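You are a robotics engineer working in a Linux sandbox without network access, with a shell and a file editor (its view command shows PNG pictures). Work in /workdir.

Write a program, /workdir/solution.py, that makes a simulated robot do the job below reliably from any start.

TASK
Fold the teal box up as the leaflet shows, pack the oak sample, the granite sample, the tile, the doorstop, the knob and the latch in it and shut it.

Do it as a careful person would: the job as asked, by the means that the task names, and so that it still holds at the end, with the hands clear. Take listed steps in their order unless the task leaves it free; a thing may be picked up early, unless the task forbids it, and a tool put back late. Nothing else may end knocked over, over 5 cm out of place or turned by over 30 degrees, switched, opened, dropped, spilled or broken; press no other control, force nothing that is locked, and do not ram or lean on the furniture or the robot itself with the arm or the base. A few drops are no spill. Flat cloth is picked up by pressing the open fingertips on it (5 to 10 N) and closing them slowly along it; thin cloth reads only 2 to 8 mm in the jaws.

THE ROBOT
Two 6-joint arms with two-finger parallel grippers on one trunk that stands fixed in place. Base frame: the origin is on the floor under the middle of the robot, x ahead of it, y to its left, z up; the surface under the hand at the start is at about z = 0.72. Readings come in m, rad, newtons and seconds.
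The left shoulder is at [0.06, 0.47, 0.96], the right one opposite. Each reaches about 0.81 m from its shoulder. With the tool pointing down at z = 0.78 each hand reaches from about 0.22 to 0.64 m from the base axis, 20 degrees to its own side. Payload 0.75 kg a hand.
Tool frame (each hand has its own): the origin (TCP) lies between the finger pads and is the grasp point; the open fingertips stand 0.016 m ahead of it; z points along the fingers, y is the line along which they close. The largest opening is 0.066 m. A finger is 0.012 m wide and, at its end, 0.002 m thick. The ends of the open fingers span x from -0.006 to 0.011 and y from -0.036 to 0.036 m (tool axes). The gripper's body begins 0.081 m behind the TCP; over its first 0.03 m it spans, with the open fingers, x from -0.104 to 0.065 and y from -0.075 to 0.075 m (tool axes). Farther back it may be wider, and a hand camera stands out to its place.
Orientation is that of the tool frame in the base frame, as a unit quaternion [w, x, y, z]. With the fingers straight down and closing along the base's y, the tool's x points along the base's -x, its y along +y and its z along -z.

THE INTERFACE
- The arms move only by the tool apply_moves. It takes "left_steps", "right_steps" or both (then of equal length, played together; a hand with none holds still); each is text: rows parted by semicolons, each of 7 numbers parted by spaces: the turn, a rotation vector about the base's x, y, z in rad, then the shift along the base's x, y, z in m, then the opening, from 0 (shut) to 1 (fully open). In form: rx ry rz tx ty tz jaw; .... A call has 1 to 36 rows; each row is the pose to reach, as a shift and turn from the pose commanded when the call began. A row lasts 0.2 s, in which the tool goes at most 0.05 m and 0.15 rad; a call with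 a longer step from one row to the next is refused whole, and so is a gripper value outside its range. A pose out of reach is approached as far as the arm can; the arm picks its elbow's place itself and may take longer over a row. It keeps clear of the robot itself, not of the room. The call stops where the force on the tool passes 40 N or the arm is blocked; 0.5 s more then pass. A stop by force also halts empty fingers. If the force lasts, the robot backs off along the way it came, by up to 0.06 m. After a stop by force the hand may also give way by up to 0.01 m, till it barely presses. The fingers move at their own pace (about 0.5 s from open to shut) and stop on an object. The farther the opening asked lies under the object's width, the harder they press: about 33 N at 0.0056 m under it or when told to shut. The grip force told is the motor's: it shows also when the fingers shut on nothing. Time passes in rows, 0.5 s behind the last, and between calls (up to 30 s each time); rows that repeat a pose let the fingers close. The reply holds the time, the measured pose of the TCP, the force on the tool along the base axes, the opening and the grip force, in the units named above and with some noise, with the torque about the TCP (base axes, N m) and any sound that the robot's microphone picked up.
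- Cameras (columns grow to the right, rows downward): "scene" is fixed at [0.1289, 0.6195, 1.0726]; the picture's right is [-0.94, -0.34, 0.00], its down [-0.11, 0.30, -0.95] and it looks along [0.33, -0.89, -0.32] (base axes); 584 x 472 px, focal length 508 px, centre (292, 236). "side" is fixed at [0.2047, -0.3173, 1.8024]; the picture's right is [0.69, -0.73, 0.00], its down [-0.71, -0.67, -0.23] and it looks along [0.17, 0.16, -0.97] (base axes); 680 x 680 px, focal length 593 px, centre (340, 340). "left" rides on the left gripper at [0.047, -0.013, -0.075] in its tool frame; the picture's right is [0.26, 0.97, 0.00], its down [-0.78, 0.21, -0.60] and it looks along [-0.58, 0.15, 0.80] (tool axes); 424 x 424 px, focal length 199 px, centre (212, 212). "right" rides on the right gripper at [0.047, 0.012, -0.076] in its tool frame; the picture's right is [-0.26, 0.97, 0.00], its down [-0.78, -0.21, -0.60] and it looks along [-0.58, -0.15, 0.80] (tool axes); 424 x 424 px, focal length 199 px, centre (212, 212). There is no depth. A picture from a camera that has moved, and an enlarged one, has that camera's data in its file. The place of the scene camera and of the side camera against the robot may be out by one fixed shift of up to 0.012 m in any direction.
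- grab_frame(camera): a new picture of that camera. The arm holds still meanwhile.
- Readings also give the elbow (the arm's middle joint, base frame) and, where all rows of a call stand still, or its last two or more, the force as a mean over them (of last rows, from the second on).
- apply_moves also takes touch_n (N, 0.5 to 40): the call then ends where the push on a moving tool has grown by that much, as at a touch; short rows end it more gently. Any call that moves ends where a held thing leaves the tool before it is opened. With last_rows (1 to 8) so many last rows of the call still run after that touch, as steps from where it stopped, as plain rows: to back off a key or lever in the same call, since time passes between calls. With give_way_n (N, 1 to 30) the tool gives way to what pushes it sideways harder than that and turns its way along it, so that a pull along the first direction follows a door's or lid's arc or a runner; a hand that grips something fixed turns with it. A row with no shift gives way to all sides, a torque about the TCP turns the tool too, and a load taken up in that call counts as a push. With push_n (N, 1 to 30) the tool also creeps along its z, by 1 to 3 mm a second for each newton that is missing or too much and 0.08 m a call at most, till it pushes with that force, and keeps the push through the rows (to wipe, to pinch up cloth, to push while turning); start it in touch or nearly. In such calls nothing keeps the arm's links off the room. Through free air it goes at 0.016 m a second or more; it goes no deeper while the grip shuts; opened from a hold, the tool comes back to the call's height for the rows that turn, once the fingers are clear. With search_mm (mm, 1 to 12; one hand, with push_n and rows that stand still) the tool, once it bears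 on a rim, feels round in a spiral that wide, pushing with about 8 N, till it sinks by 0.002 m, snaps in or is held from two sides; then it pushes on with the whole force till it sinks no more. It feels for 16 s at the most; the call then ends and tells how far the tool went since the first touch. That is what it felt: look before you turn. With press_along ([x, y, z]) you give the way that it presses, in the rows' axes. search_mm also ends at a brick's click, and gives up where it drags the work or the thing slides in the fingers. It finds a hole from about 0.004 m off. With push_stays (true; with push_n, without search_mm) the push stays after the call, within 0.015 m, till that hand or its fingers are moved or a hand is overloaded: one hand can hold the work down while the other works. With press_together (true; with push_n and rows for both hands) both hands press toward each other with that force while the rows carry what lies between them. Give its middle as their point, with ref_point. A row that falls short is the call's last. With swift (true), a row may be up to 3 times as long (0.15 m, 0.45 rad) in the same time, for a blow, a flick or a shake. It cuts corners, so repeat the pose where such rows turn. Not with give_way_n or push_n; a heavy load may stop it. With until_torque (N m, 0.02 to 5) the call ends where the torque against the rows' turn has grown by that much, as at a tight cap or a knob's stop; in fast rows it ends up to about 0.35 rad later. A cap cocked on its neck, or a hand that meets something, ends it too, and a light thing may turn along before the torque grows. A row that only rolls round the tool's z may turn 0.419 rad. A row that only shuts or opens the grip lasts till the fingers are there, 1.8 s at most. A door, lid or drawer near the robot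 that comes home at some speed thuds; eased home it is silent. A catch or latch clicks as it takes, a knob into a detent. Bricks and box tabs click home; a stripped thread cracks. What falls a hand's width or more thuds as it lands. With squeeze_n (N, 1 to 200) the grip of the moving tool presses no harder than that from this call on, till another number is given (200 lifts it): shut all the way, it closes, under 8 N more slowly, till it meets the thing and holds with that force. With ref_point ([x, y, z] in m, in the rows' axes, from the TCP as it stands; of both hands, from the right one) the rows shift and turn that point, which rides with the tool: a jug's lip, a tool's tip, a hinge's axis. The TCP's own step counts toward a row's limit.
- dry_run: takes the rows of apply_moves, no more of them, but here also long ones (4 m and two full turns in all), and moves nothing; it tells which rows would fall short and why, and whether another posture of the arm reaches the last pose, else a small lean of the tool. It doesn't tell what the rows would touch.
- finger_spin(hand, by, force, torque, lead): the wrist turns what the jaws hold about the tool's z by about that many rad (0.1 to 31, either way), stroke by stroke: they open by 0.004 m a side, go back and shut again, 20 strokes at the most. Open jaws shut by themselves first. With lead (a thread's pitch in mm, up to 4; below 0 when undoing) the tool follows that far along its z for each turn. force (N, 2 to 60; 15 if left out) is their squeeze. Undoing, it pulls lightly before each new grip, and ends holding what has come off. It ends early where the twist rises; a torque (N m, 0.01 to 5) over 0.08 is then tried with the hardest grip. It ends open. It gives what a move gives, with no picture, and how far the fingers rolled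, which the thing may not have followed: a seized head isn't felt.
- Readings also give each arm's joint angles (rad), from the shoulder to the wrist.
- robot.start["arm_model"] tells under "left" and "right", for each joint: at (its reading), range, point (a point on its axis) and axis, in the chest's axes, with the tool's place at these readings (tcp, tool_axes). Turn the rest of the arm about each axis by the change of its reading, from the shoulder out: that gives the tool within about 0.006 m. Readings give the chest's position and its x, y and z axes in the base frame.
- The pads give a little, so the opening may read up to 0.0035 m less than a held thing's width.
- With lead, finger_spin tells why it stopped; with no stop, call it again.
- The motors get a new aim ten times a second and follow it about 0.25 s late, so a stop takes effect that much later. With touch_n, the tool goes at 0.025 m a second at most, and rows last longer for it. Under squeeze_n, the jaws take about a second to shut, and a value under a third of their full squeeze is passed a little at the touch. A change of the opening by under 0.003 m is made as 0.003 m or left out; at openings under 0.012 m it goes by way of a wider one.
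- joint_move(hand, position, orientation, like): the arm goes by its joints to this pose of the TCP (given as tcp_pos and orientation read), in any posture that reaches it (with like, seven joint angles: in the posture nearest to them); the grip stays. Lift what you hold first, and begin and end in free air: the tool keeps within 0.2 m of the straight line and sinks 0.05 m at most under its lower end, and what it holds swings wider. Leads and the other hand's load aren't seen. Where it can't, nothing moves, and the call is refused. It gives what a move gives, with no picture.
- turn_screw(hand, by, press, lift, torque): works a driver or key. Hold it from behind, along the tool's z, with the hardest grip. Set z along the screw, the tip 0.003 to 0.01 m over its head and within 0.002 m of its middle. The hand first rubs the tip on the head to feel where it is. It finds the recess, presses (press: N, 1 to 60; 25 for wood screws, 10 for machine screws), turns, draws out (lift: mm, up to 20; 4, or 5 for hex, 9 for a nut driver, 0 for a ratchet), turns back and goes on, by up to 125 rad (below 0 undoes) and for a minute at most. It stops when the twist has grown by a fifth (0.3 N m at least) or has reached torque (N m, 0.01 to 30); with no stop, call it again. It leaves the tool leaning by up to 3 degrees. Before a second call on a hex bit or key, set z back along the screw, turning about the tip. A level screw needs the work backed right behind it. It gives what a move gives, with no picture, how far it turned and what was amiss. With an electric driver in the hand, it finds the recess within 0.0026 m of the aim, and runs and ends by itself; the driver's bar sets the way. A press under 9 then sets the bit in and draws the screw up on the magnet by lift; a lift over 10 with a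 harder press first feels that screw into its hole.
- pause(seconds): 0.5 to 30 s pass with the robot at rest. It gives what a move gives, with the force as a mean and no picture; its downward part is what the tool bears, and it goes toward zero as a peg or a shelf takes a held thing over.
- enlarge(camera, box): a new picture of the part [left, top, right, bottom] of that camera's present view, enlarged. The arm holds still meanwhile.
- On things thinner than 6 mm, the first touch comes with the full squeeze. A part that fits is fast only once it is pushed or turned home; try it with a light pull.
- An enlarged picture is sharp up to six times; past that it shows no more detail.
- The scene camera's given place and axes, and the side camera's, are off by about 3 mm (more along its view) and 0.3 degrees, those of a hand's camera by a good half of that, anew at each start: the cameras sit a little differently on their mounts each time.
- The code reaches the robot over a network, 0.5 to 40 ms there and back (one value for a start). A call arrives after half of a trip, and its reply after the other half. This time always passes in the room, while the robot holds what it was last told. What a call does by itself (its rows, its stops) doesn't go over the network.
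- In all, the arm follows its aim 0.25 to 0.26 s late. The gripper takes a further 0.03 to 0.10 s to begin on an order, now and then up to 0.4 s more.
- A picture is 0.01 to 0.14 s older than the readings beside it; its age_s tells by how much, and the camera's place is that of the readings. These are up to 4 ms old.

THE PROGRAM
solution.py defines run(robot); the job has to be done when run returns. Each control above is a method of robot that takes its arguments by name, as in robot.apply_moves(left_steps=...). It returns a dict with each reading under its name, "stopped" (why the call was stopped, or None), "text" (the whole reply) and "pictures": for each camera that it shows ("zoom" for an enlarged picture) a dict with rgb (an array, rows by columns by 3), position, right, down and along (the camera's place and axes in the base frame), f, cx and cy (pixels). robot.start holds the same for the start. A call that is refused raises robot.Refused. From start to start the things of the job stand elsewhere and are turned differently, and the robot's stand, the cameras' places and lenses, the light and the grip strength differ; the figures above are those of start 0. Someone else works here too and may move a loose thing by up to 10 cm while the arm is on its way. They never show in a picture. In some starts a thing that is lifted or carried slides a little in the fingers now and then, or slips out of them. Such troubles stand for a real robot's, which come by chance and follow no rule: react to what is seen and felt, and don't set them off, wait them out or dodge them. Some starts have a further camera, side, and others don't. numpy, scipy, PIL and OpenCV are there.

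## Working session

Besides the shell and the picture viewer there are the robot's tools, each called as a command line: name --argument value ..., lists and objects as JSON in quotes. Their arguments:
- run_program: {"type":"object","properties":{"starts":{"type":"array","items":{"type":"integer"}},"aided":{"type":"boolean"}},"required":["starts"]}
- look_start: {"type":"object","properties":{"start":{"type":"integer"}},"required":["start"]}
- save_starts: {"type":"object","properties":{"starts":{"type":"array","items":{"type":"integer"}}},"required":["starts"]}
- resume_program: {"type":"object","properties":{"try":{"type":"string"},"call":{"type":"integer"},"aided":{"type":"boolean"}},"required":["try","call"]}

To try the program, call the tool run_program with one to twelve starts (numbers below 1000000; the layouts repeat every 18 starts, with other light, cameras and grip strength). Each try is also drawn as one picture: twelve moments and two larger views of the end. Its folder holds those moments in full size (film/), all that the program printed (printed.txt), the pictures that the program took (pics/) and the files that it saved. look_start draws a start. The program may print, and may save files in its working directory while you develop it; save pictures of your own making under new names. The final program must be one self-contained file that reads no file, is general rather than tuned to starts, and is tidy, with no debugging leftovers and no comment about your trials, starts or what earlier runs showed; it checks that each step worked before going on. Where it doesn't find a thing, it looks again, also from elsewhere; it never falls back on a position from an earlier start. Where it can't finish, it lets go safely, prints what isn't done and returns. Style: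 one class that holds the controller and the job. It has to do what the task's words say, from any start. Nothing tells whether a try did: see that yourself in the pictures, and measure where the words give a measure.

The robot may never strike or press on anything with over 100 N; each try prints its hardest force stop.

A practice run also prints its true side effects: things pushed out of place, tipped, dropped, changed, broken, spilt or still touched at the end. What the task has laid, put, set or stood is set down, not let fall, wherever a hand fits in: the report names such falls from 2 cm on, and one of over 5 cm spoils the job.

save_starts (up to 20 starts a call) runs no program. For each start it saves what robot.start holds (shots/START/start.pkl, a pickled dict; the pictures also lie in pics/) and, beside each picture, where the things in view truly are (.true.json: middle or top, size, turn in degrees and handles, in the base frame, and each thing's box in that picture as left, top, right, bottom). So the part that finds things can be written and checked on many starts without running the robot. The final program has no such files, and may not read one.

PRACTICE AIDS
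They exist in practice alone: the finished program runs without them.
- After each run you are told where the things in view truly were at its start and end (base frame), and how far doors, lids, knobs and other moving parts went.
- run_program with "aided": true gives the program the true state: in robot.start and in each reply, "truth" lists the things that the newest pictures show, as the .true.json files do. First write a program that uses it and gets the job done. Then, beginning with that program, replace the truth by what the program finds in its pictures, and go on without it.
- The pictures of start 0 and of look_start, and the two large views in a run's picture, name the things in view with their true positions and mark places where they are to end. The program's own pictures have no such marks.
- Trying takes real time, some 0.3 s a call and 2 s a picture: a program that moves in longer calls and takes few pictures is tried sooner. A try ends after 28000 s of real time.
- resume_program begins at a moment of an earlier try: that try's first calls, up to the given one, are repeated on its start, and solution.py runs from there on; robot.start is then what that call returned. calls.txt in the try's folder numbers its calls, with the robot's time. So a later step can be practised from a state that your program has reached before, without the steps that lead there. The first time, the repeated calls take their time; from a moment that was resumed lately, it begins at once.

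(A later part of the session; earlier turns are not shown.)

run_program --starts '[54,55,57,60,62,63]' --aided true

```text
start 54: the program ran to its end; ended at 1306 s after 642 calls; force stops 0; side effects: none; picture: runs/076_start54/film.png
truly, at the start (base frame, m): teal box middle [0.379, -0.295, 0.721], turned 168.0 degrees; oak sample middle [0.353, 0.124, 0.729], turned -48.0 degrees; teal box inside top [0.378, -0.296, 0.723], turned 168.0 degrees; granite sample middle [0.447, 0.144, 0.729], turned -120.0 degrees; tile middle [0.473, 0.002, 0.729], turned -15.0 degrees; doorstop middle [0.322, -0.051, 0.731], turned 122.0 degrees; knob middle [0.556, -0.05, 0.731], turned 93.0 degrees; latch middle [0.618, 0.115, 0.73], turned -141.0 degrees; teal box front wall middle [0.405, -0.171, 0.721], turned to -0.0 degrees (shut 90.0, open 0.0); teal box wall top middle [0.411, -0.144, 0.721], turned to -0.0 degrees (shut 90.0, open 0.0); teal box right front ear middle [0.287, -0.145, 0.721], turned to -0.0 degrees (shut 90.0, open 0.0); teal box inner wall middle [0.417, -0.117, 0.721], turned to 0.0 degrees (shut 90.0, open 0.0); teal box right side middle [0.26, -0.269, 0.721], turned to 0.0 degrees (shut 90.0, open 0.0); teal box left front ear middle [0.524, -0.196, 0.721], turned to -0.0 degrees (shut 90.0, open 0.0); teal box left side middle [0.497, -0.32, 0.721], turned to 0.0 degrees (shut 90.0, open 0.0); teal box back wall middle [0.352, -0.418, 0.721], turned to -0.0 degrees (shut 90.0, open 0.0)
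truly, at the end (base frame, m): teal box middle [0.343, -0.099, 0.721], turned -173.0 degrees; oak sample middle [0.386, -0.049, 0.732], turned 97.0 degrees; teal box inside top [0.343, -0.101, 0.723], turned -173.0 degrees; granite sample middle [0.288, -0.062, 0.732], turned 97.0 degrees; tile middle [0.3, -0.16, 0.732], turned -83.0 degrees; doorstop middle [0.403, -0.151, 0.734], turned -130.0 degrees; knob middle [0.401, -0.107, 0.734], turned -120.0 degrees; latch middle [0.343, -0.085, 0.733], turned 98.0 degrees; teal box right back ear middle [0.286, -0.205, 0.746], turned to 90.1 degrees (shut 90.0, open 0.0); teal box back wall middle [0.356, -0.201, 0.746], turned to 87.4 degrees (shut 90.0, open 0.0); teal box left back ear middle [0.424, -0.188, 0.746], turned to 90.1 degrees (shut 90.0, open 0.0); teal box lid middle [0.344, -0.106, 0.771], turned to 92.0 degrees (shut 90.0, open 0.0); teal box right lid wing middle [0.252, -0.114, 0.752], turned to 90.1 degrees (shut 90.0, open 0.0); teal box right side middle [0.247, -0.111, 0.746], turned to 89.4 degrees (shut 90.0, open 0.0)
truly, parts that move: teal box front wall turns from 90 (shut) to 0 (open) degrees: -0 at the start, -2.2 to 90.9 on the way, 89.5 at the end; teal box wall top turns from 90 (shut) to 0 (open) degrees: -0 at the start, -0.2 to 105.3 on the way, 81.5 at the end; teal box right front ear turns from 90 (shut) to 0 (open) degrees: -0 at the start, -5.5 to 158.8 on the way, 89.6 at the end; teal box inner wall turns from 90 (shut) to 0 (open) degrees: 0 at the start, 0 to 108.9 on the way, 97.6 at the end; teal box right side turns from 90 (shut) to 0 (open) degrees: 0 at the start, -0.2 to 138.1 on the way, 89.4 at the end; teal box left front ear turns from 90 (shut) to 0 (open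) degrees: -0 at the start, -7.8 to 156.5 on the way, 89.6 at the end; teal box left side turns from 90 (shut) to 0 (open) degrees: 0 at the start, -0.1 to 139.2 on the way, 88.6 at the end; teal box back wall turns from 90 (shut) to 0 (open) degrees: -0 at the start, -1.1 to 87.4 on the way, 87.4 at the end
597 The box is folded, packed and shut.
597 END calls 642 t 1306 cpu 84 {'oak ': '49 44 12', 'gran': '-50 43 12', 'tile': '-50 -55 12', 'door': '53 -59 14', 'knob': '57 -15 14', 'latc': '2 14 13'} front 90 back 87 lid 92 tuck 88 w+ 89 w- 90

start 55: the program ran to its end; ended at 1508 s after 760 calls; force stops 0; side effects: none; picture: runs/076_start55/film.png
truly, at the start (base frame, m): teal box middle [0.466, -0.304, 0.721], turned 163.0 degrees; oak sample middle [0.311, -0.078, 0.729], turned 119.0 degrees; teal box inside top [0.465, -0.305, 0.723], turned 163.0 degrees; granite sample middle [0.558, 0.08, 0.729], turned 3.0 degrees; tile middle [0.412, 0.08, 0.729], turned -104.0 degrees; doorstop middle [0.423, -0.055, 0.731], turned -2.0 degrees; knob middle [0.254, 0.062, 0.731], turned -50.0 degrees; latch middle [0.524, -0.024, 0.73], turned 71.0 degrees; teal box right side middle [0.35, -0.268, 0.721], turned to 0.0 degrees (shut 90.0, open 0.0); teal box right front ear middle [0.388, -0.146, 0.721], turned to -0.0 degrees (shut 90.0, open 0.0); teal box front wall middle [0.503, -0.183, 0.721], turned to -0.0 degrees (shut 90.0, open 0.0); teal box wall top middle [0.511, -0.156, 0.721], turned to -0.0 degrees (shut 90.0, open 0.0); teal box inner wall middle [0.519, -0.13, 0.721], turned to 0.0 degrees (shut 90.0, open 0.0); teal box right back ear middle [0.313, -0.388, 0.721], turned to 0.0 degrees (shut 90.0, open 0.0);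 teal box back wall middle [0.429, -0.424, 0.721], turned to -0.0 degrees (shut 90.0, open 0.0); teal box left side middle [0.582, -0.339, 0.721], turned to 0.0 degrees (shut 90.0, open 0.0)
truly, at the end (base frame, m): teal box middle [0.345, -0.096, 0.721], turned -173.0 degrees; oak sample middle [0.384, -0.044, 0.732], turned 97.0 degrees; teal box inside top [0.345, -0.098, 0.723], turned -173.0 degrees; granite sample middle [0.303, -0.155, 0.732], turned -83.0 degrees; tile middle [0.29, -0.062, 0.732], turned 98.0 degrees; doorstop middle [0.404, -0.149, 0.734], turned 22.0 degrees; knob middle [0.398, -0.103, 0.734], turned -117.0 degrees; teal box right back ear middle [0.289, -0.203, 0.746], turned to 89.7 degrees (shut 90.0, open 0.0); teal box back wall middle [0.358, -0.198, 0.746], turned to 87.4 degrees (shut 90.0, open 0.0); teal box left back ear middle [0.426, -0.185, 0.746], turned to 89.6 degrees (shut 90.0, open 0.0); teal box lid middle [0.346, -0.103, 0.77], turned to 92.6 degrees (shut 90.0, open 0.0); teal box right lid wing middle [0.254, -0.112, 0.751], turned to 89.2 degrees (shut 90.0, open 0.0); teal box right side middle [0.249, -0.109, 0.746], turned to 89.4 degrees (shut 90.0, open 0.0)
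truly, parts that move: teal box right side turns from 90 (shut) to 0 (open) degrees: 0 at the start, -0.1 to 138.4 on the way, 89.4 at the end; teal box right front ear turns from 90 (shut) to 0 (open) degrees: -0 at the start, -6.1 to 156 on the way, 89.6 at the end; teal box front wall turns from 90 (shut) to 0 (open) degrees: -0 at the start, -0.8 to 90.5 on the way, 89.5 at the end; teal box wall top turns from 90 (shut) to 0 (open) degrees: -0 at the start, -0.2 to 107.9 on the way, 83.2 at the end; teal box inner wall turns from 90 (shut) to 0 (open) degrees: 0 at the start, 0 to 99.8 on the way, 95.9 at the end; teal box right back ear turns from 90 (shut) to 0 (open) degrees: 0 at the start, -6 to 156.9 on the way, 89.7 at the end; teal box back wall turns from 90 (shut) to 0 (open) degrees: -0 at the start, -0.8 to 87.4 on the way, 87.4 at the end; teal box left side turns from 90 (shut) to 0 (open) degrees: 0 at the start, -0.1 to 139.8 on the way, 88.7 at the end
165 turn ears did not work: the box is not where it was
490 pack did not work: stopped in row 7 (right hand): the held thing left the tool; the commanded pose is now the measured one
714 The box is folded, packed and shut.
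714 END calls 760 t 1508 cpu 107 {'oak ': '45 47 12', 'gran': '-49 -53 12', 'tile': '-50 40 12', 'door': '52 -60 14', 'knob': '52 -13 14', 'latc': '0 -5 13'} front 90 back 87 lid 93 tuck 87 w+ 89 w- 89

start 57: the program ran to its end; ended at 1359 s after 663 calls; force stops 0; side effects: none; picture: runs/076_start57/film.png
truly, at the start (base frame, m): teal box middle [0.367, -0.092, 0.721], turned -158.0 degrees; oak sample middle [0.277, 0.293, 0.729], turned 31.0 degrees; teal box inside top [0.368, -0.094, 0.723], turned -158.0 degrees; granite sample middle [0.437, 0.394, 0.729], turned -49.0 degrees; tile middle [0.593, 0.184, 0.729], turned 82.0 degrees; doorstop middle [0.347, 0.387, 0.731], turned 165.0 degrees; knob middle [0.327, 0.209, 0.731], turned -171.0 degrees; latch middle [0.418, 0.268, 0.73], turned 136.0 degrees; teal box front wall middle [0.319, 0.024, 0.721], turned to -0.0 degrees (shut 90.0, open 0.0); teal box wall top middle [0.308, 0.05, 0.721], turned to -0.0 degrees (shut 90.0, open 0.0); teal box right front ear middle [0.207, -0.021, 0.721], turned to -0.0 degrees (shut 90.0, open 0.0); teal box inner wall middle [0.298, 0.075, 0.721], turned to 0.0 degrees (shut 90.0, open 0.0); teal box right side middle [0.255, -0.139, 0.721], turned to 0.0 degrees (shut 90.0, open 0.0); teal box left front ear middle [0.43, 0.072, 0.721], turned to -0.0 degrees (shut 90.0, open 0.0); teal box left side middle [0.479, -0.046, 0.721], turned to 0.0 degrees (shut 90.0, open 0.0); teal box back wall middle [0.415, -0.209, 0.721], turned to -0.0 degrees (shut 90.0, open 0.0)
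truly, at the end (base frame, m): teal box middle [0.353, -0.099, 0.721], turned -171.0 degrees; oak sample middle [0.31, -0.16, 0.732], turned 99.0 degrees; teal box inside top [0.353, -0.101, 0.723], turned -171.0 degrees; granite sample middle [0.298, -0.059, 0.732], turned -83.0 degrees; tile middle [0.394, -0.046, 0.732], turned 99.0 degrees; doorstop middle [0.418, -0.152, 0.734], turned -83.0 degrees; knob middle [0.402, -0.103, 0.734], turned -12.0 degrees; latch middle [0.355, -0.097, 0.733], turned -83.0 degrees; teal box right back ear middle [0.3, -0.207, 0.746], turned to 89.5 degrees (shut 90.0, open 0.0); teal box back wall middle [0.369, -0.2, 0.746], turned to 89.3 degrees (shut 90.0, open 0.0); teal box left back ear middle [0.436, -0.186, 0.746], turned to 89.7 degrees (shut 90.0, open 0.0); teal box lid middle [0.354, -0.105, 0.767], turned to 92.7 degrees (shut 90.0, open 0.0); teal box right lid wing middle [0.263, -0.116, 0.748], turned to 90.4 degrees (shut 90.0, open 0.0); teal box right side middle [0.257, -0.114, 0.746], turned to 89.4 degrees (shut 90.0, open 0.0)
truly, parts that move: teal box front wall turns from 90 (shut) to 0 (open) degrees: -0 at the start, -0.8 to 91 on the way, 89.5 at the end; teal box wall top turns from 90 (shut) to 0 (open) degrees: -0 at the start, -1.3 to 97.3 on the way, 82.7 at the end; teal box right front ear turns from 90 (shut) to 0 (open) degrees: -0 at the start, -6.3 to 154.3 on the way, 89.6 at the end; teal box inner wall turns from 90 (shut) to 0 (open) degrees: 0 at the start, -0.1 to 108.8 on the way, 96.4 at the end; teal box right side turns from 90 (shut) to 0 (open) degrees: 0 at the start, -0.1 to 138.7 on the way, 89.4 at the end; teal box left front ear turns from 90 (shut) to 0 (open) degrees: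 -0 at the start, -7.9 to 157.6 on the way, 89.6 at the end; teal box left side turns from 90 (shut) to 0 (open) degrees: 0 at the start, -0.2 to 139.2 on the way, 88.7 at the end; teal box back wall turns from 90 (shut) to 0 (open) degrees: -0 at the start, -1.6 to 89.3 on the way, 89.3 at the end
150 turn ears did not work: the box is not where it was
619 The box is folded, packed and shut.
619 END calls 663 t 1359 cpu 96 {'oak ': '-52 -54 12', 'gran': '-48 48 12', 'tile': '49 46 12', 'door': '56 -63 14', 'knob': '48 -12 14', 'latc': '2 2 13'} front 90 back 89 lid 93 tuck 87 w+ 90 w- 90

start 60: the program ran to its end; ended at 1321 s after 680 calls; force stops 1, the hardest at 40 N; side effects: none; picture: runs/076_start60/film.png
truly, at the start (base frame, m): teal box middle [0.447, -0.156, 0.721], turned -170.0 degrees; oak sample middle [0.268, 0.173, 0.729], turned -67.0 degrees; teal box inside top [0.447, -0.158, 0.723], turned -170.0 degrees; granite sample middle [0.565, 0.218, 0.729], turned -100.0 degrees; tile middle [0.437, 0.289, 0.729], turned 39.0 degrees; doorstop middle [0.36, 0.124, 0.731], turned -65.0 degrees; knob middle [0.588, 0.107, 0.731], turned -72.0 degrees; latch middle [0.464, 0.148, 0.73], turned 172.0 degrees; teal box right side middle [0.327, -0.177, 0.721], turned to 0.0 degrees (shut 90.0, open 0.0); teal box right front ear middle [0.306, -0.051, 0.721], turned to -0.0 degrees (shut 90.0, open 0.0); teal box front wall middle [0.425, -0.032, 0.721], turned to -0.0 degrees (shut 90.0, open 0.0); teal box wall top middle [0.421, -0.004, 0.721], turned to -0.0 degrees (shut 90.0, open 0.0); teal box inner wall middle [0.416, 0.023, 0.721], turned to 0.0 degrees (shut 90.0, open 0.0); teal box right back ear middle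 [0.349, -0.301, 0.721], turned to 0.0 degrees (shut 90.0, open 0.0); teal box back wall middle [0.468, -0.281, 0.721], turned to -0.0 degrees (shut 90.0, open 0.0); teal box left side middle [0.566, -0.136, 0.721], turned to 0.0 degrees (shut 90.0, open 0.0)
truly, at the end (base frame, m): teal box middle [0.346, -0.099, 0.721], turned -173.0 degrees; oak sample middle [0.305, -0.159, 0.732], turned 95.0 degrees; teal box inside top [0.346, -0.101, 0.723], turned -173.0 degrees; granite sample middle [0.39, -0.049, 0.732], turned -83.0 degrees; tile middle [0.292, -0.063, 0.732], turned 96.0 degrees; doorstop middle [0.405, -0.152, 0.734], turned -177.0 degrees; knob middle [0.4, -0.109, 0.734], turned -94.0 degrees; latch middle [0.35, -0.105, 0.733], turned 97.0 degrees; teal box right back ear middle [0.29, -0.206, 0.746], turned to 89.9 degrees (shut 90.0, open 0.0); teal box back wall middle [0.359, -0.2, 0.746], turned to 89.4 degrees (shut 90.0, open 0.0); teal box left back ear middle [0.427, -0.188, 0.746], turned to 90.3 degrees (shut 90.0, open 0.0); teal box lid middle [0.347, -0.105, 0.767], turned to 92.5 degrees (shut 90.0, open 0.0); teal box right lid wing middle [0.255, -0.114, 0.748], turned to 88.9 degrees (shut 90.0, open 0.0); teal box right side middle [0.25, -0.112, 0.746], turned to 89.4 degrees (shut 90.0, open 0.0)
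truly, parts that move: teal box right side turns from 90 (shut) to 0 (open) degrees: 0 at the start, -0.1 to 138.9 on the way, 89.4 at the end; teal box right front ear turns from 90 (shut) to 0 (open) degrees: -0 at the start, -7 to 158.1 on the way, 89.6 at the end; teal box front wall turns from 90 (shut) to 0 (open) degrees: -0 at the start, -1.9 to 90.5 on the way, 89.5 at the end; teal box wall top turns from 90 (shut) to 0 (open) degrees: -0 at the start, -0.2 to 103.8 on the way, 81.7 at the end; teal box inner wall turns from 90 (shut) to 0 (open) degrees: 0 at the start, 0 to 108.9 on the way, 97.4 at the end; teal box right back ear turns from 90 (shut) to 0 (open) degrees: 0 at the start, -6.8 to 159.5 on the way, 89.9 at the end; teal box back wall turns from 90 (shut) to 0 (open) degrees: -0 at the start, -0.6 to 89.4 on the way, 89.4 at the end; teal box left side turns from 90 (shut) to 0 (open) degrees: 0 at the start, -0.4 to 139.5 on the way, 88.7 at the end
100 tip ear did not work: stopped in row 3 (right hand): the force on the tool passed its limit at 40 N (the readings are from after the stop); the commanded pose is now the measured one
634 The box is folded, packed and shut.
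634 END calls 680 t 1321 cpu 90 {'oak ': '-48 -55 12', 'gran': '50 44 12', 'tile': '-49 42 12', 'door': '52 -60 14', 'knob': '52 -17 14', 'latc': '3 -6 13'} front 90 back 89 lid 92 tuck 88 w+ 88 w- 89

start 62: the program ran to its end; ended at 1469 s after 736 calls; force stops 1, the hardest at 48 N; side effects: none; picture: runs/076_start62/film.png
truly, at the start (base frame, m): teal box middle [0.367, -0.185, 0.721], turned 153.0 degrees; oak sample middle [0.264, 0.211, 0.729], turned -100.0 degrees; teal box inside top [0.366, -0.186, 0.723], turned 153.0 degrees; granite sample middle [0.286, 0.102, 0.729], turned 27.0 degrees; tile middle [0.423, 0.148, 0.729], turned 83.0 degrees; doorstop middle [0.483, 0.235, 0.731], turned -178.0 degrees; knob middle [0.409, 0.263, 0.731], turned 176.0 degrees; latch middle [0.546, 0.055, 0.73], turned -29.0 degrees; teal box right front ear middle [0.316, -0.016, 0.721], turned to -0.0 degrees (shut 90.0, open 0.0); teal box right side middle [0.259, -0.13, 0.721], turned to 0.0 degrees (shut 90.0, open 0.0); teal box front wall middle [0.424, -0.072, 0.721], turned to -0.0 degrees (shut 90.0, open 0.0); teal box wall top middle [0.436, -0.047, 0.721], turned to -0.0 degrees (shut 90.0, open 0.0); teal box inner wall middle [0.449, -0.023, 0.721], turned to 0.0 degrees (shut 90.0, open 0.0); teal box left front ear middle [0.532, -0.126, 0.721], turned to -0.0 degrees (shut 90.0, open 0.0); teal box right back ear middle [0.202, -0.242, 0.721], turned to 0.0 degrees (shut 90.0, open 0.0); teal box left side middle [0.475, -0.239, 0.721], turned to 0.0 degrees (shut 90.0, open 0.0)
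truly, at the end (base frame, m): teal box middle [0.35, -0.122, 0.721], turned -172.0 degrees; oak sample middle [0.308, -0.178, 0.732], turned -83.0 degrees; teal box inside top [0.351, -0.124, 0.723], turned -172.0 degrees; granite sample middle [0.394, -0.073, 0.732], turned 98.0 degrees; tile middle [0.296, -0.084, 0.732], turned 97.0 degrees; doorstop middle [0.413, -0.173, 0.734], turned -49.0 degrees; knob middle [0.402, -0.128, 0.734], turned -56.0 degrees; latch middle [0.351, -0.127, 0.733], turned -83.0 degrees; teal box right back ear middle [0.295, -0.229, 0.746], turned to 89.7 degrees (shut 90.0, open 0.0); teal box back wall middle [0.364, -0.223, 0.746], turned to 90.2 degrees (shut 90.0, open 0.0); teal box left back ear middle [0.432, -0.21, 0.746], turned to 89.7 degrees (shut 90.0, open 0.0); teal box lid middle [0.351, -0.127, 0.768], turned to 91.4 degrees (shut 90.0, open 0.0); teal box right lid wing middle [0.259, -0.137, 0.748], turned to 89.1 degrees (shut 90.0, open 0.0); teal box right side middle [0.254, -0.135, 0.746], turned to 89.4 degrees (shut 90.0, open 0.0)
truly, parts that move: teal box right front ear turns from 90 (shut) to 0 (open) degrees: -0 at the start, -4.4 to 157.6 on the way, 89.6 at the end; teal box right side turns from 90 (shut) to 0 (open) degrees: 0 at the start, -0.1 to 137.6 on the way, 89.4 at the end; teal box front wall turns from 90 (shut) to 0 (open) degrees: -0 at the start, -1.8 to 90.9 on the way, 89.4 at the end; teal box wall top turns from 90 (shut) to 0 (open) degrees: -0 at the start, -0.2 to 102.5 on the way, 86.2 at the end; teal box inner wall turns from 90 (shut) to 0 (open) degrees: 0 at the start, 0 to 109.2 on the way, 92.9 at the end; teal box left front ear turns from 90 (shut) to 0 (open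) degrees: -0 at the start, -7.5 to 158.2 on the way, 89.6 at the end; teal box right back ear turns from 90 (shut) to 0 (open) degrees: 0 at the start, -4.6 to 157.8 on the way, 89.7 at the end; teal box left side turns from 90 (shut) to 0 (open) degrees: 0 at the start, -0.1 to 139.6 on the way, 89 at the end
338 roll in did not work: stopped in row 1 (left hand): the force on the tool passed its limit at 48 N (the readings are from after the stop); the commanded pose is now the measured one
434 pack did not work: the left hand holds 0.0 mm
500 pack did not work: the box is not where it was
708 The box is folded, packed and shut.
708 END calls 736 t 1469 cpu 111 {'oak ': '-49 -50 12', 'gran': '50 42 12', 'tile': '-48 45 12', 'door': '55 -59 14', 'knob': '51 -13 14', 'latc': '0 -5 13'} front 89 back 90 lid 91 tuck 89 w+ 89 w- 89

start 63: the program ran to its end; ended at 1457 s after 712 calls; force stops 0; side effects: none; picture: runs/076_start63/film.png
truly, at the start (base frame, m): teal box middle [0.384, -0.353, 0.721], turned -151.0 degrees; oak sample middle [0.293, 0.035, 0.729], turned 102.0 degrees; teal box inside top [0.385, -0.355, 0.723], turned -151.0 degrees; granite sample middle [0.595, -0.075, 0.729], turned 37.0 degrees; tile middle [0.54, 0.15, 0.729], turned -178.0 degrees; doorstop middle [0.435, -0.013, 0.731], turned 130.0 degrees; knob middle [0.291, 0.142, 0.731], turned 3.0 degrees; latch middle [0.59, 0.037, 0.73], turned 172.0 degrees; teal box front wall middle [0.323, -0.243, 0.721], turned to -0.0 degrees (shut 90.0, open 0.0); teal box wall top middle [0.309, -0.219, 0.721], turned to -0.0 degrees (shut 90.0, open 0.0); teal box left front ear middle [0.428, -0.183, 0.721], turned to -0.0 degrees (shut 90.0, open 0.0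); teal box inner wall middle [0.296, -0.195, 0.721], turned to 0.0 degrees (shut 90.0, open 0.0); teal box left side middle [0.49, -0.295, 0.721], turned to 0.0 degrees (shut 90.0, open 0.0); teal box right front ear middle [0.216, -0.301, 0.721], turned to -0.0 degrees (shut 90.0, open 0.0); teal box right side middle [0.278, -0.412, 0.721], turned to 0.0 degrees (shut 90.0, open 0.0); teal box back wall middle [0.446, -0.464, 0.721], turned to -0.0 degrees (shut 90.0, open 0.0)
truly, at the end (base frame, m): teal box middle [0.346, -0.095, 0.721], turned -172.0 degrees; oak sample middle [0.29, -0.061, 0.732], turned 99.0 degrees; teal box inside top [0.346, -0.096, 0.723], turned -172.0 degrees; granite sample middle [0.389, -0.055, 0.732], turned 95.0 degrees; tile middle [0.305, -0.158, 0.732], turned 98.0 degrees; doorstop middle [0.405, -0.146, 0.734], turned 98.0 degrees; knob middle [0.396, -0.101, 0.734], turned 131.0 degrees; latch middle [0.348, -0.092, 0.733], turned 98.0 degrees; teal box right back ear middle [0.291, -0.202, 0.746], turned to 89.4 degrees (shut 90.0, open 0.0); teal box back wall middle [0.36, -0.196, 0.746], turned to 87.4 degrees (shut 90.0, open 0.0); teal box left back ear middle [0.428, -0.182, 0.746], turned to 89.4 degrees (shut 90.0, open 0.0); teal box lid middle [0.347, -0.102, 0.77], turned to 92.7 degrees (shut 90.0, open 0.0); teal box right lid wing middle [0.255, -0.111, 0.751], turned to 89.4 degrees (shut 90.0, open 0.0); teal box right side middle [0.25, -0.108, 0.746], turned to 89.5 degrees (shut 90.0, open 0.0)
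truly, parts that move: teal box front wall turns from 90 (shut) to 0 (open) degrees: -0 at the start, -1.4 to 90.6 on the way, 89.5 at the end; teal box wall top turns from 90 (shut) to 0 (open) degrees: -0 at the start, -0.2 to 101 on the way, 81 at the end; teal box left front ear turns from 90 (shut) to 0 (open) degrees: -0 at the start, -8.5 to 157.5 on the way, 89.6 at the end; teal box inner wall turns from 90 (shut) to 0 (open) degrees: 0 at the start, 0 to 109 on the way, 98.1 at the end; teal box left side turns from 90 (shut) to 0 (open) degrees: 0 at the start, 0 to 139.4 on the way, 88.6 at the end; teal box right front ear turns from 90 (shut) to 0 (open) degrees: -0 at the start, -6.8 to 157.8 on the way, 89.6 at the end; teal box right side turns from 90 (shut) to 0 (open) degrees: 0 at the start, -0.2 to 139.1 on the way, 89.5 at the end; teal box back wall turns from 90 (shut) to 0 (open) degrees: -0 at the start, -0.8 to 87.4 on the way, 87.4 at the end
413 pack did not work: the left hand holds 0.0 mm
461 pack did not work: the box is not where it was
667 The box is folded, packed and shut.
667 END calls 712 t 1457 cpu 100 {'oak ': '-51 41 12', 'gran': '48 34 12', 'tile': '-49 -57 12', 'door': '51 -59 14', 'knob': '49 -13 14', 'latc': '2 3 13'} front 90 back 87 lid 93 tuck 87 w+ 89 w- 89
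```

```bash
cd /workdir/runs; for x in "55 165" "57 150" "62 500" "63 461"; do set -- $x; echo "-- $1"; awk -v n=$2 '$1=="=="&&$2==n{f=1} f' 076_start$1/full.txt | grep -m1 -B3 -A4 "did not work" | cut -c1-150; done; echo; awk '$1=="=="&&$2==100{f=1} f' 076_start60/full.txt | grep -m1 -B8 -A2 "did not work" | cut -c1-150;  awk '$1=="=="&&$2==338{f=1} f' 076_start62/full.txt | grep -m1 -B9 -A2 "did not work" | cut -c1-150
```

```text
-- 55
    197 r jaws 16 w15.9 e[0 2 1] F[-4 -1 1] box[-7 0 -2 0] s- 83
    198 r move w15.9 e[-1 2 0] F[0 1 -4] box[-7 0 -2 0] 
   202 glance by[0.0 0.0 0.0] err[6.5 3.3 1.8] 
turn ears did not work: the box is not where it was
    203 l move w0.0 e[1 -2 1] F[1 -10 -4] box[-6 10 -2 0] 
    205 r move w23.8 e[-1 0 -0] F[1 1 -3] box[-6 10 -2 0] 
   209 survey at[409 -313 22] by[-11 9 -2] err[-1.8 2.4 0.1] agree[0.99 0.99] fe- 91/88
165 turn_ears fe-,be- w2.0 >[420 -320 24] w1.8 | fe- 88
-- 57
    183 r jaws 16 w15.8 e[2 2 2] F[-1 1 1] box[-4 -10 -3 0] s- 83
    184 r move w15.8 e[-2 2 -0] F[0 1 -4] box[-4 -10 -3 0] 
   188 glance by[0.0 0.0 0.0] err[-3.7 9.9 3.5] fe- 89/86
turn ears did not work: the box is not where it was
    189 l move w0.0 e[-1 0 -1] F[-1 -6 -3] box[0 2 -3 0] 
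    191 r move w23.8 e[-2 0 -1] F[1 0 -3] box[0 2 -3 0] 
   195 survey at[466 -282 37] by[-13 -1 -3] err[-11.9 -1.8 0.3] agree[0.99 0.99] 
150 turn_ears fe-,be- w1.8 >[480 -280 40] (166 err[-11 -1 0]  a[0.99 0.99]) w1.8 (195 err[-12 -2 0]  a[0.99 0.99]) | fe- 86
-- 62
    511 l jaws 0 w19.1 e[1 -1 2] F[7 -7 -0] box[-7 -4 -1 0] 
    512 l move w19.1 e[1 1 4] F[1 -1 -4] box[-7 -4 -1 0] 
    518 l move w19.1 e[1 -1 2] F[-7 6 8] box[-47 -17 9 0] 
pack did not work: the box is not where it was
    519 l jaws 35 w35.3 e[0 0 -2] F[-5 4 4] box[-47 -17 9 0] 
    520 l move w35.3 e[-2 2 0] F[8 -7 -3] box[-47 -17 9 0] 
   525 survey at[303 -117 11] by[-38 -14 9] err[8.5 3.1 0.6] agree[0.88 0.88 0.88] rim 81/86 inner 98/93 be+ 93/89
500 pack  latc:l[5 4 0] w19.1 (525 err[8 3 1]  a[0.88 0.88 0.88]) things latc[7 1 2] gran[4 2 1] oak [4 2 3] door[4 4] knob[9 4] tile[6 0 2] | 
-- 63
    473 l jaws 0 w29.6 e[-1 2 -1] F[-1 0 3] box[-1 3 1 0] 
    474 l move w29.6 e[2 0 1] F[0 0 -5] box[-1 3 1 0] 
    478 l move w29.2 e[1 2 -0] F[-5 4 6] box[-1 3 1 0] 
pack did not work: the box is not where it was
    479 l jaws 45 w44.8 e[0 2 -1] F[0 1 1] box[-1 3 1 0] 
    480 l move w45.2 e[2 1 3] F[0 -1 -3] box[-1 3 1 0] 
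   485 survey at[337 -95 -7] by[-3 1 1] err[-2.9 -1.6 -0.2] agree[0.98 0.98] 
461 pack  knob:l[0 -3] w29.6 things knob[1 -1] door[2 -3] latc[2 -9 -0] tile[-1 -6 1] gran[3 -6 -0] oak [-2 -2 -0] | 

== 100 tip_ear be+
   103 glance by[-0.6 -0.7 -0.1] err[-1.3 2.5 -0.1] 
    107 r move w66.0 e[5 1 3] F[9 0 -4] box[1 -3 0 0] 
   STOP stopped in row 3 (right hand): the force on the tool passed its limit at 40 N (the readings are from after the stop); the commanded pose is no
    108 r move w66.0 e[0 0 0] F[3 0 5] box[1 -3 0 0] 
tip ear did not work: stopped in row 3 (right hand): the force on the tool passed its limit at 40 N (the readings are from after the stop); the comman
    109 r move w66.0 e[8 -4 11] F[0 1 -3] box[0 -3 0 0] 
   114 survey at[468 -321 -1] by[0 0 0] err[-0.2 2.7 0.1] agree[0.99 0.99] 
    384 r move w0.0 e[-2 1 2] F[3 6 18] box[-9 -2 -1 0] 
    385 l jaws 0 w8.3 e[-3 0 -0] F[-2 3 0] box[-9 -2 -1 0] rim 71
    386 l jaws 0 w8.3 e[-3 0 -0] F[-2 4 0] box[-9 -2 -1 0] 
    387 l jaws 0 soft w8.3 e[-2 -1 0] F[-3 3 -1] box[-9 -2 -1 0] 
    388 l move w8.3 e[-7 1 -6] F[-4 5 26] box[-9 -2 -1 0] rim 75 inner 106
    389 l jaws 0 w8.3 e[-7 1 -7] F[-4 5 24] box[-9 -2 -1 0] 
    390 l jaws 0 soft w8.3 e[-7 1 -7] F[-4 5 24] box[-9 -2 -1 0] 
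    391 l move w9.0 e[-6 1 -2] F[-11 20 32] box[-9 -3 -1 0] rim 77 inner 104
   STOP stopped in row 1 (left hand): the force on the tool passed its limit at 48 N (the readings are from after the stop); the commanded pose is now
roll in did not work: stopped in row 1 (left hand): the force on the tool passed its limit at 48 N (the readings are from after the stop); the command
    393 l move w23.8 e[6 -10 13] F[0 0 -3] box[-8 -3 -1 0] inner 101
    395 r move w0.0 e[1 2 5] F[2 2 -3] box[-8 -3 -1 0] s- 89 rim 78 s+ 89
```

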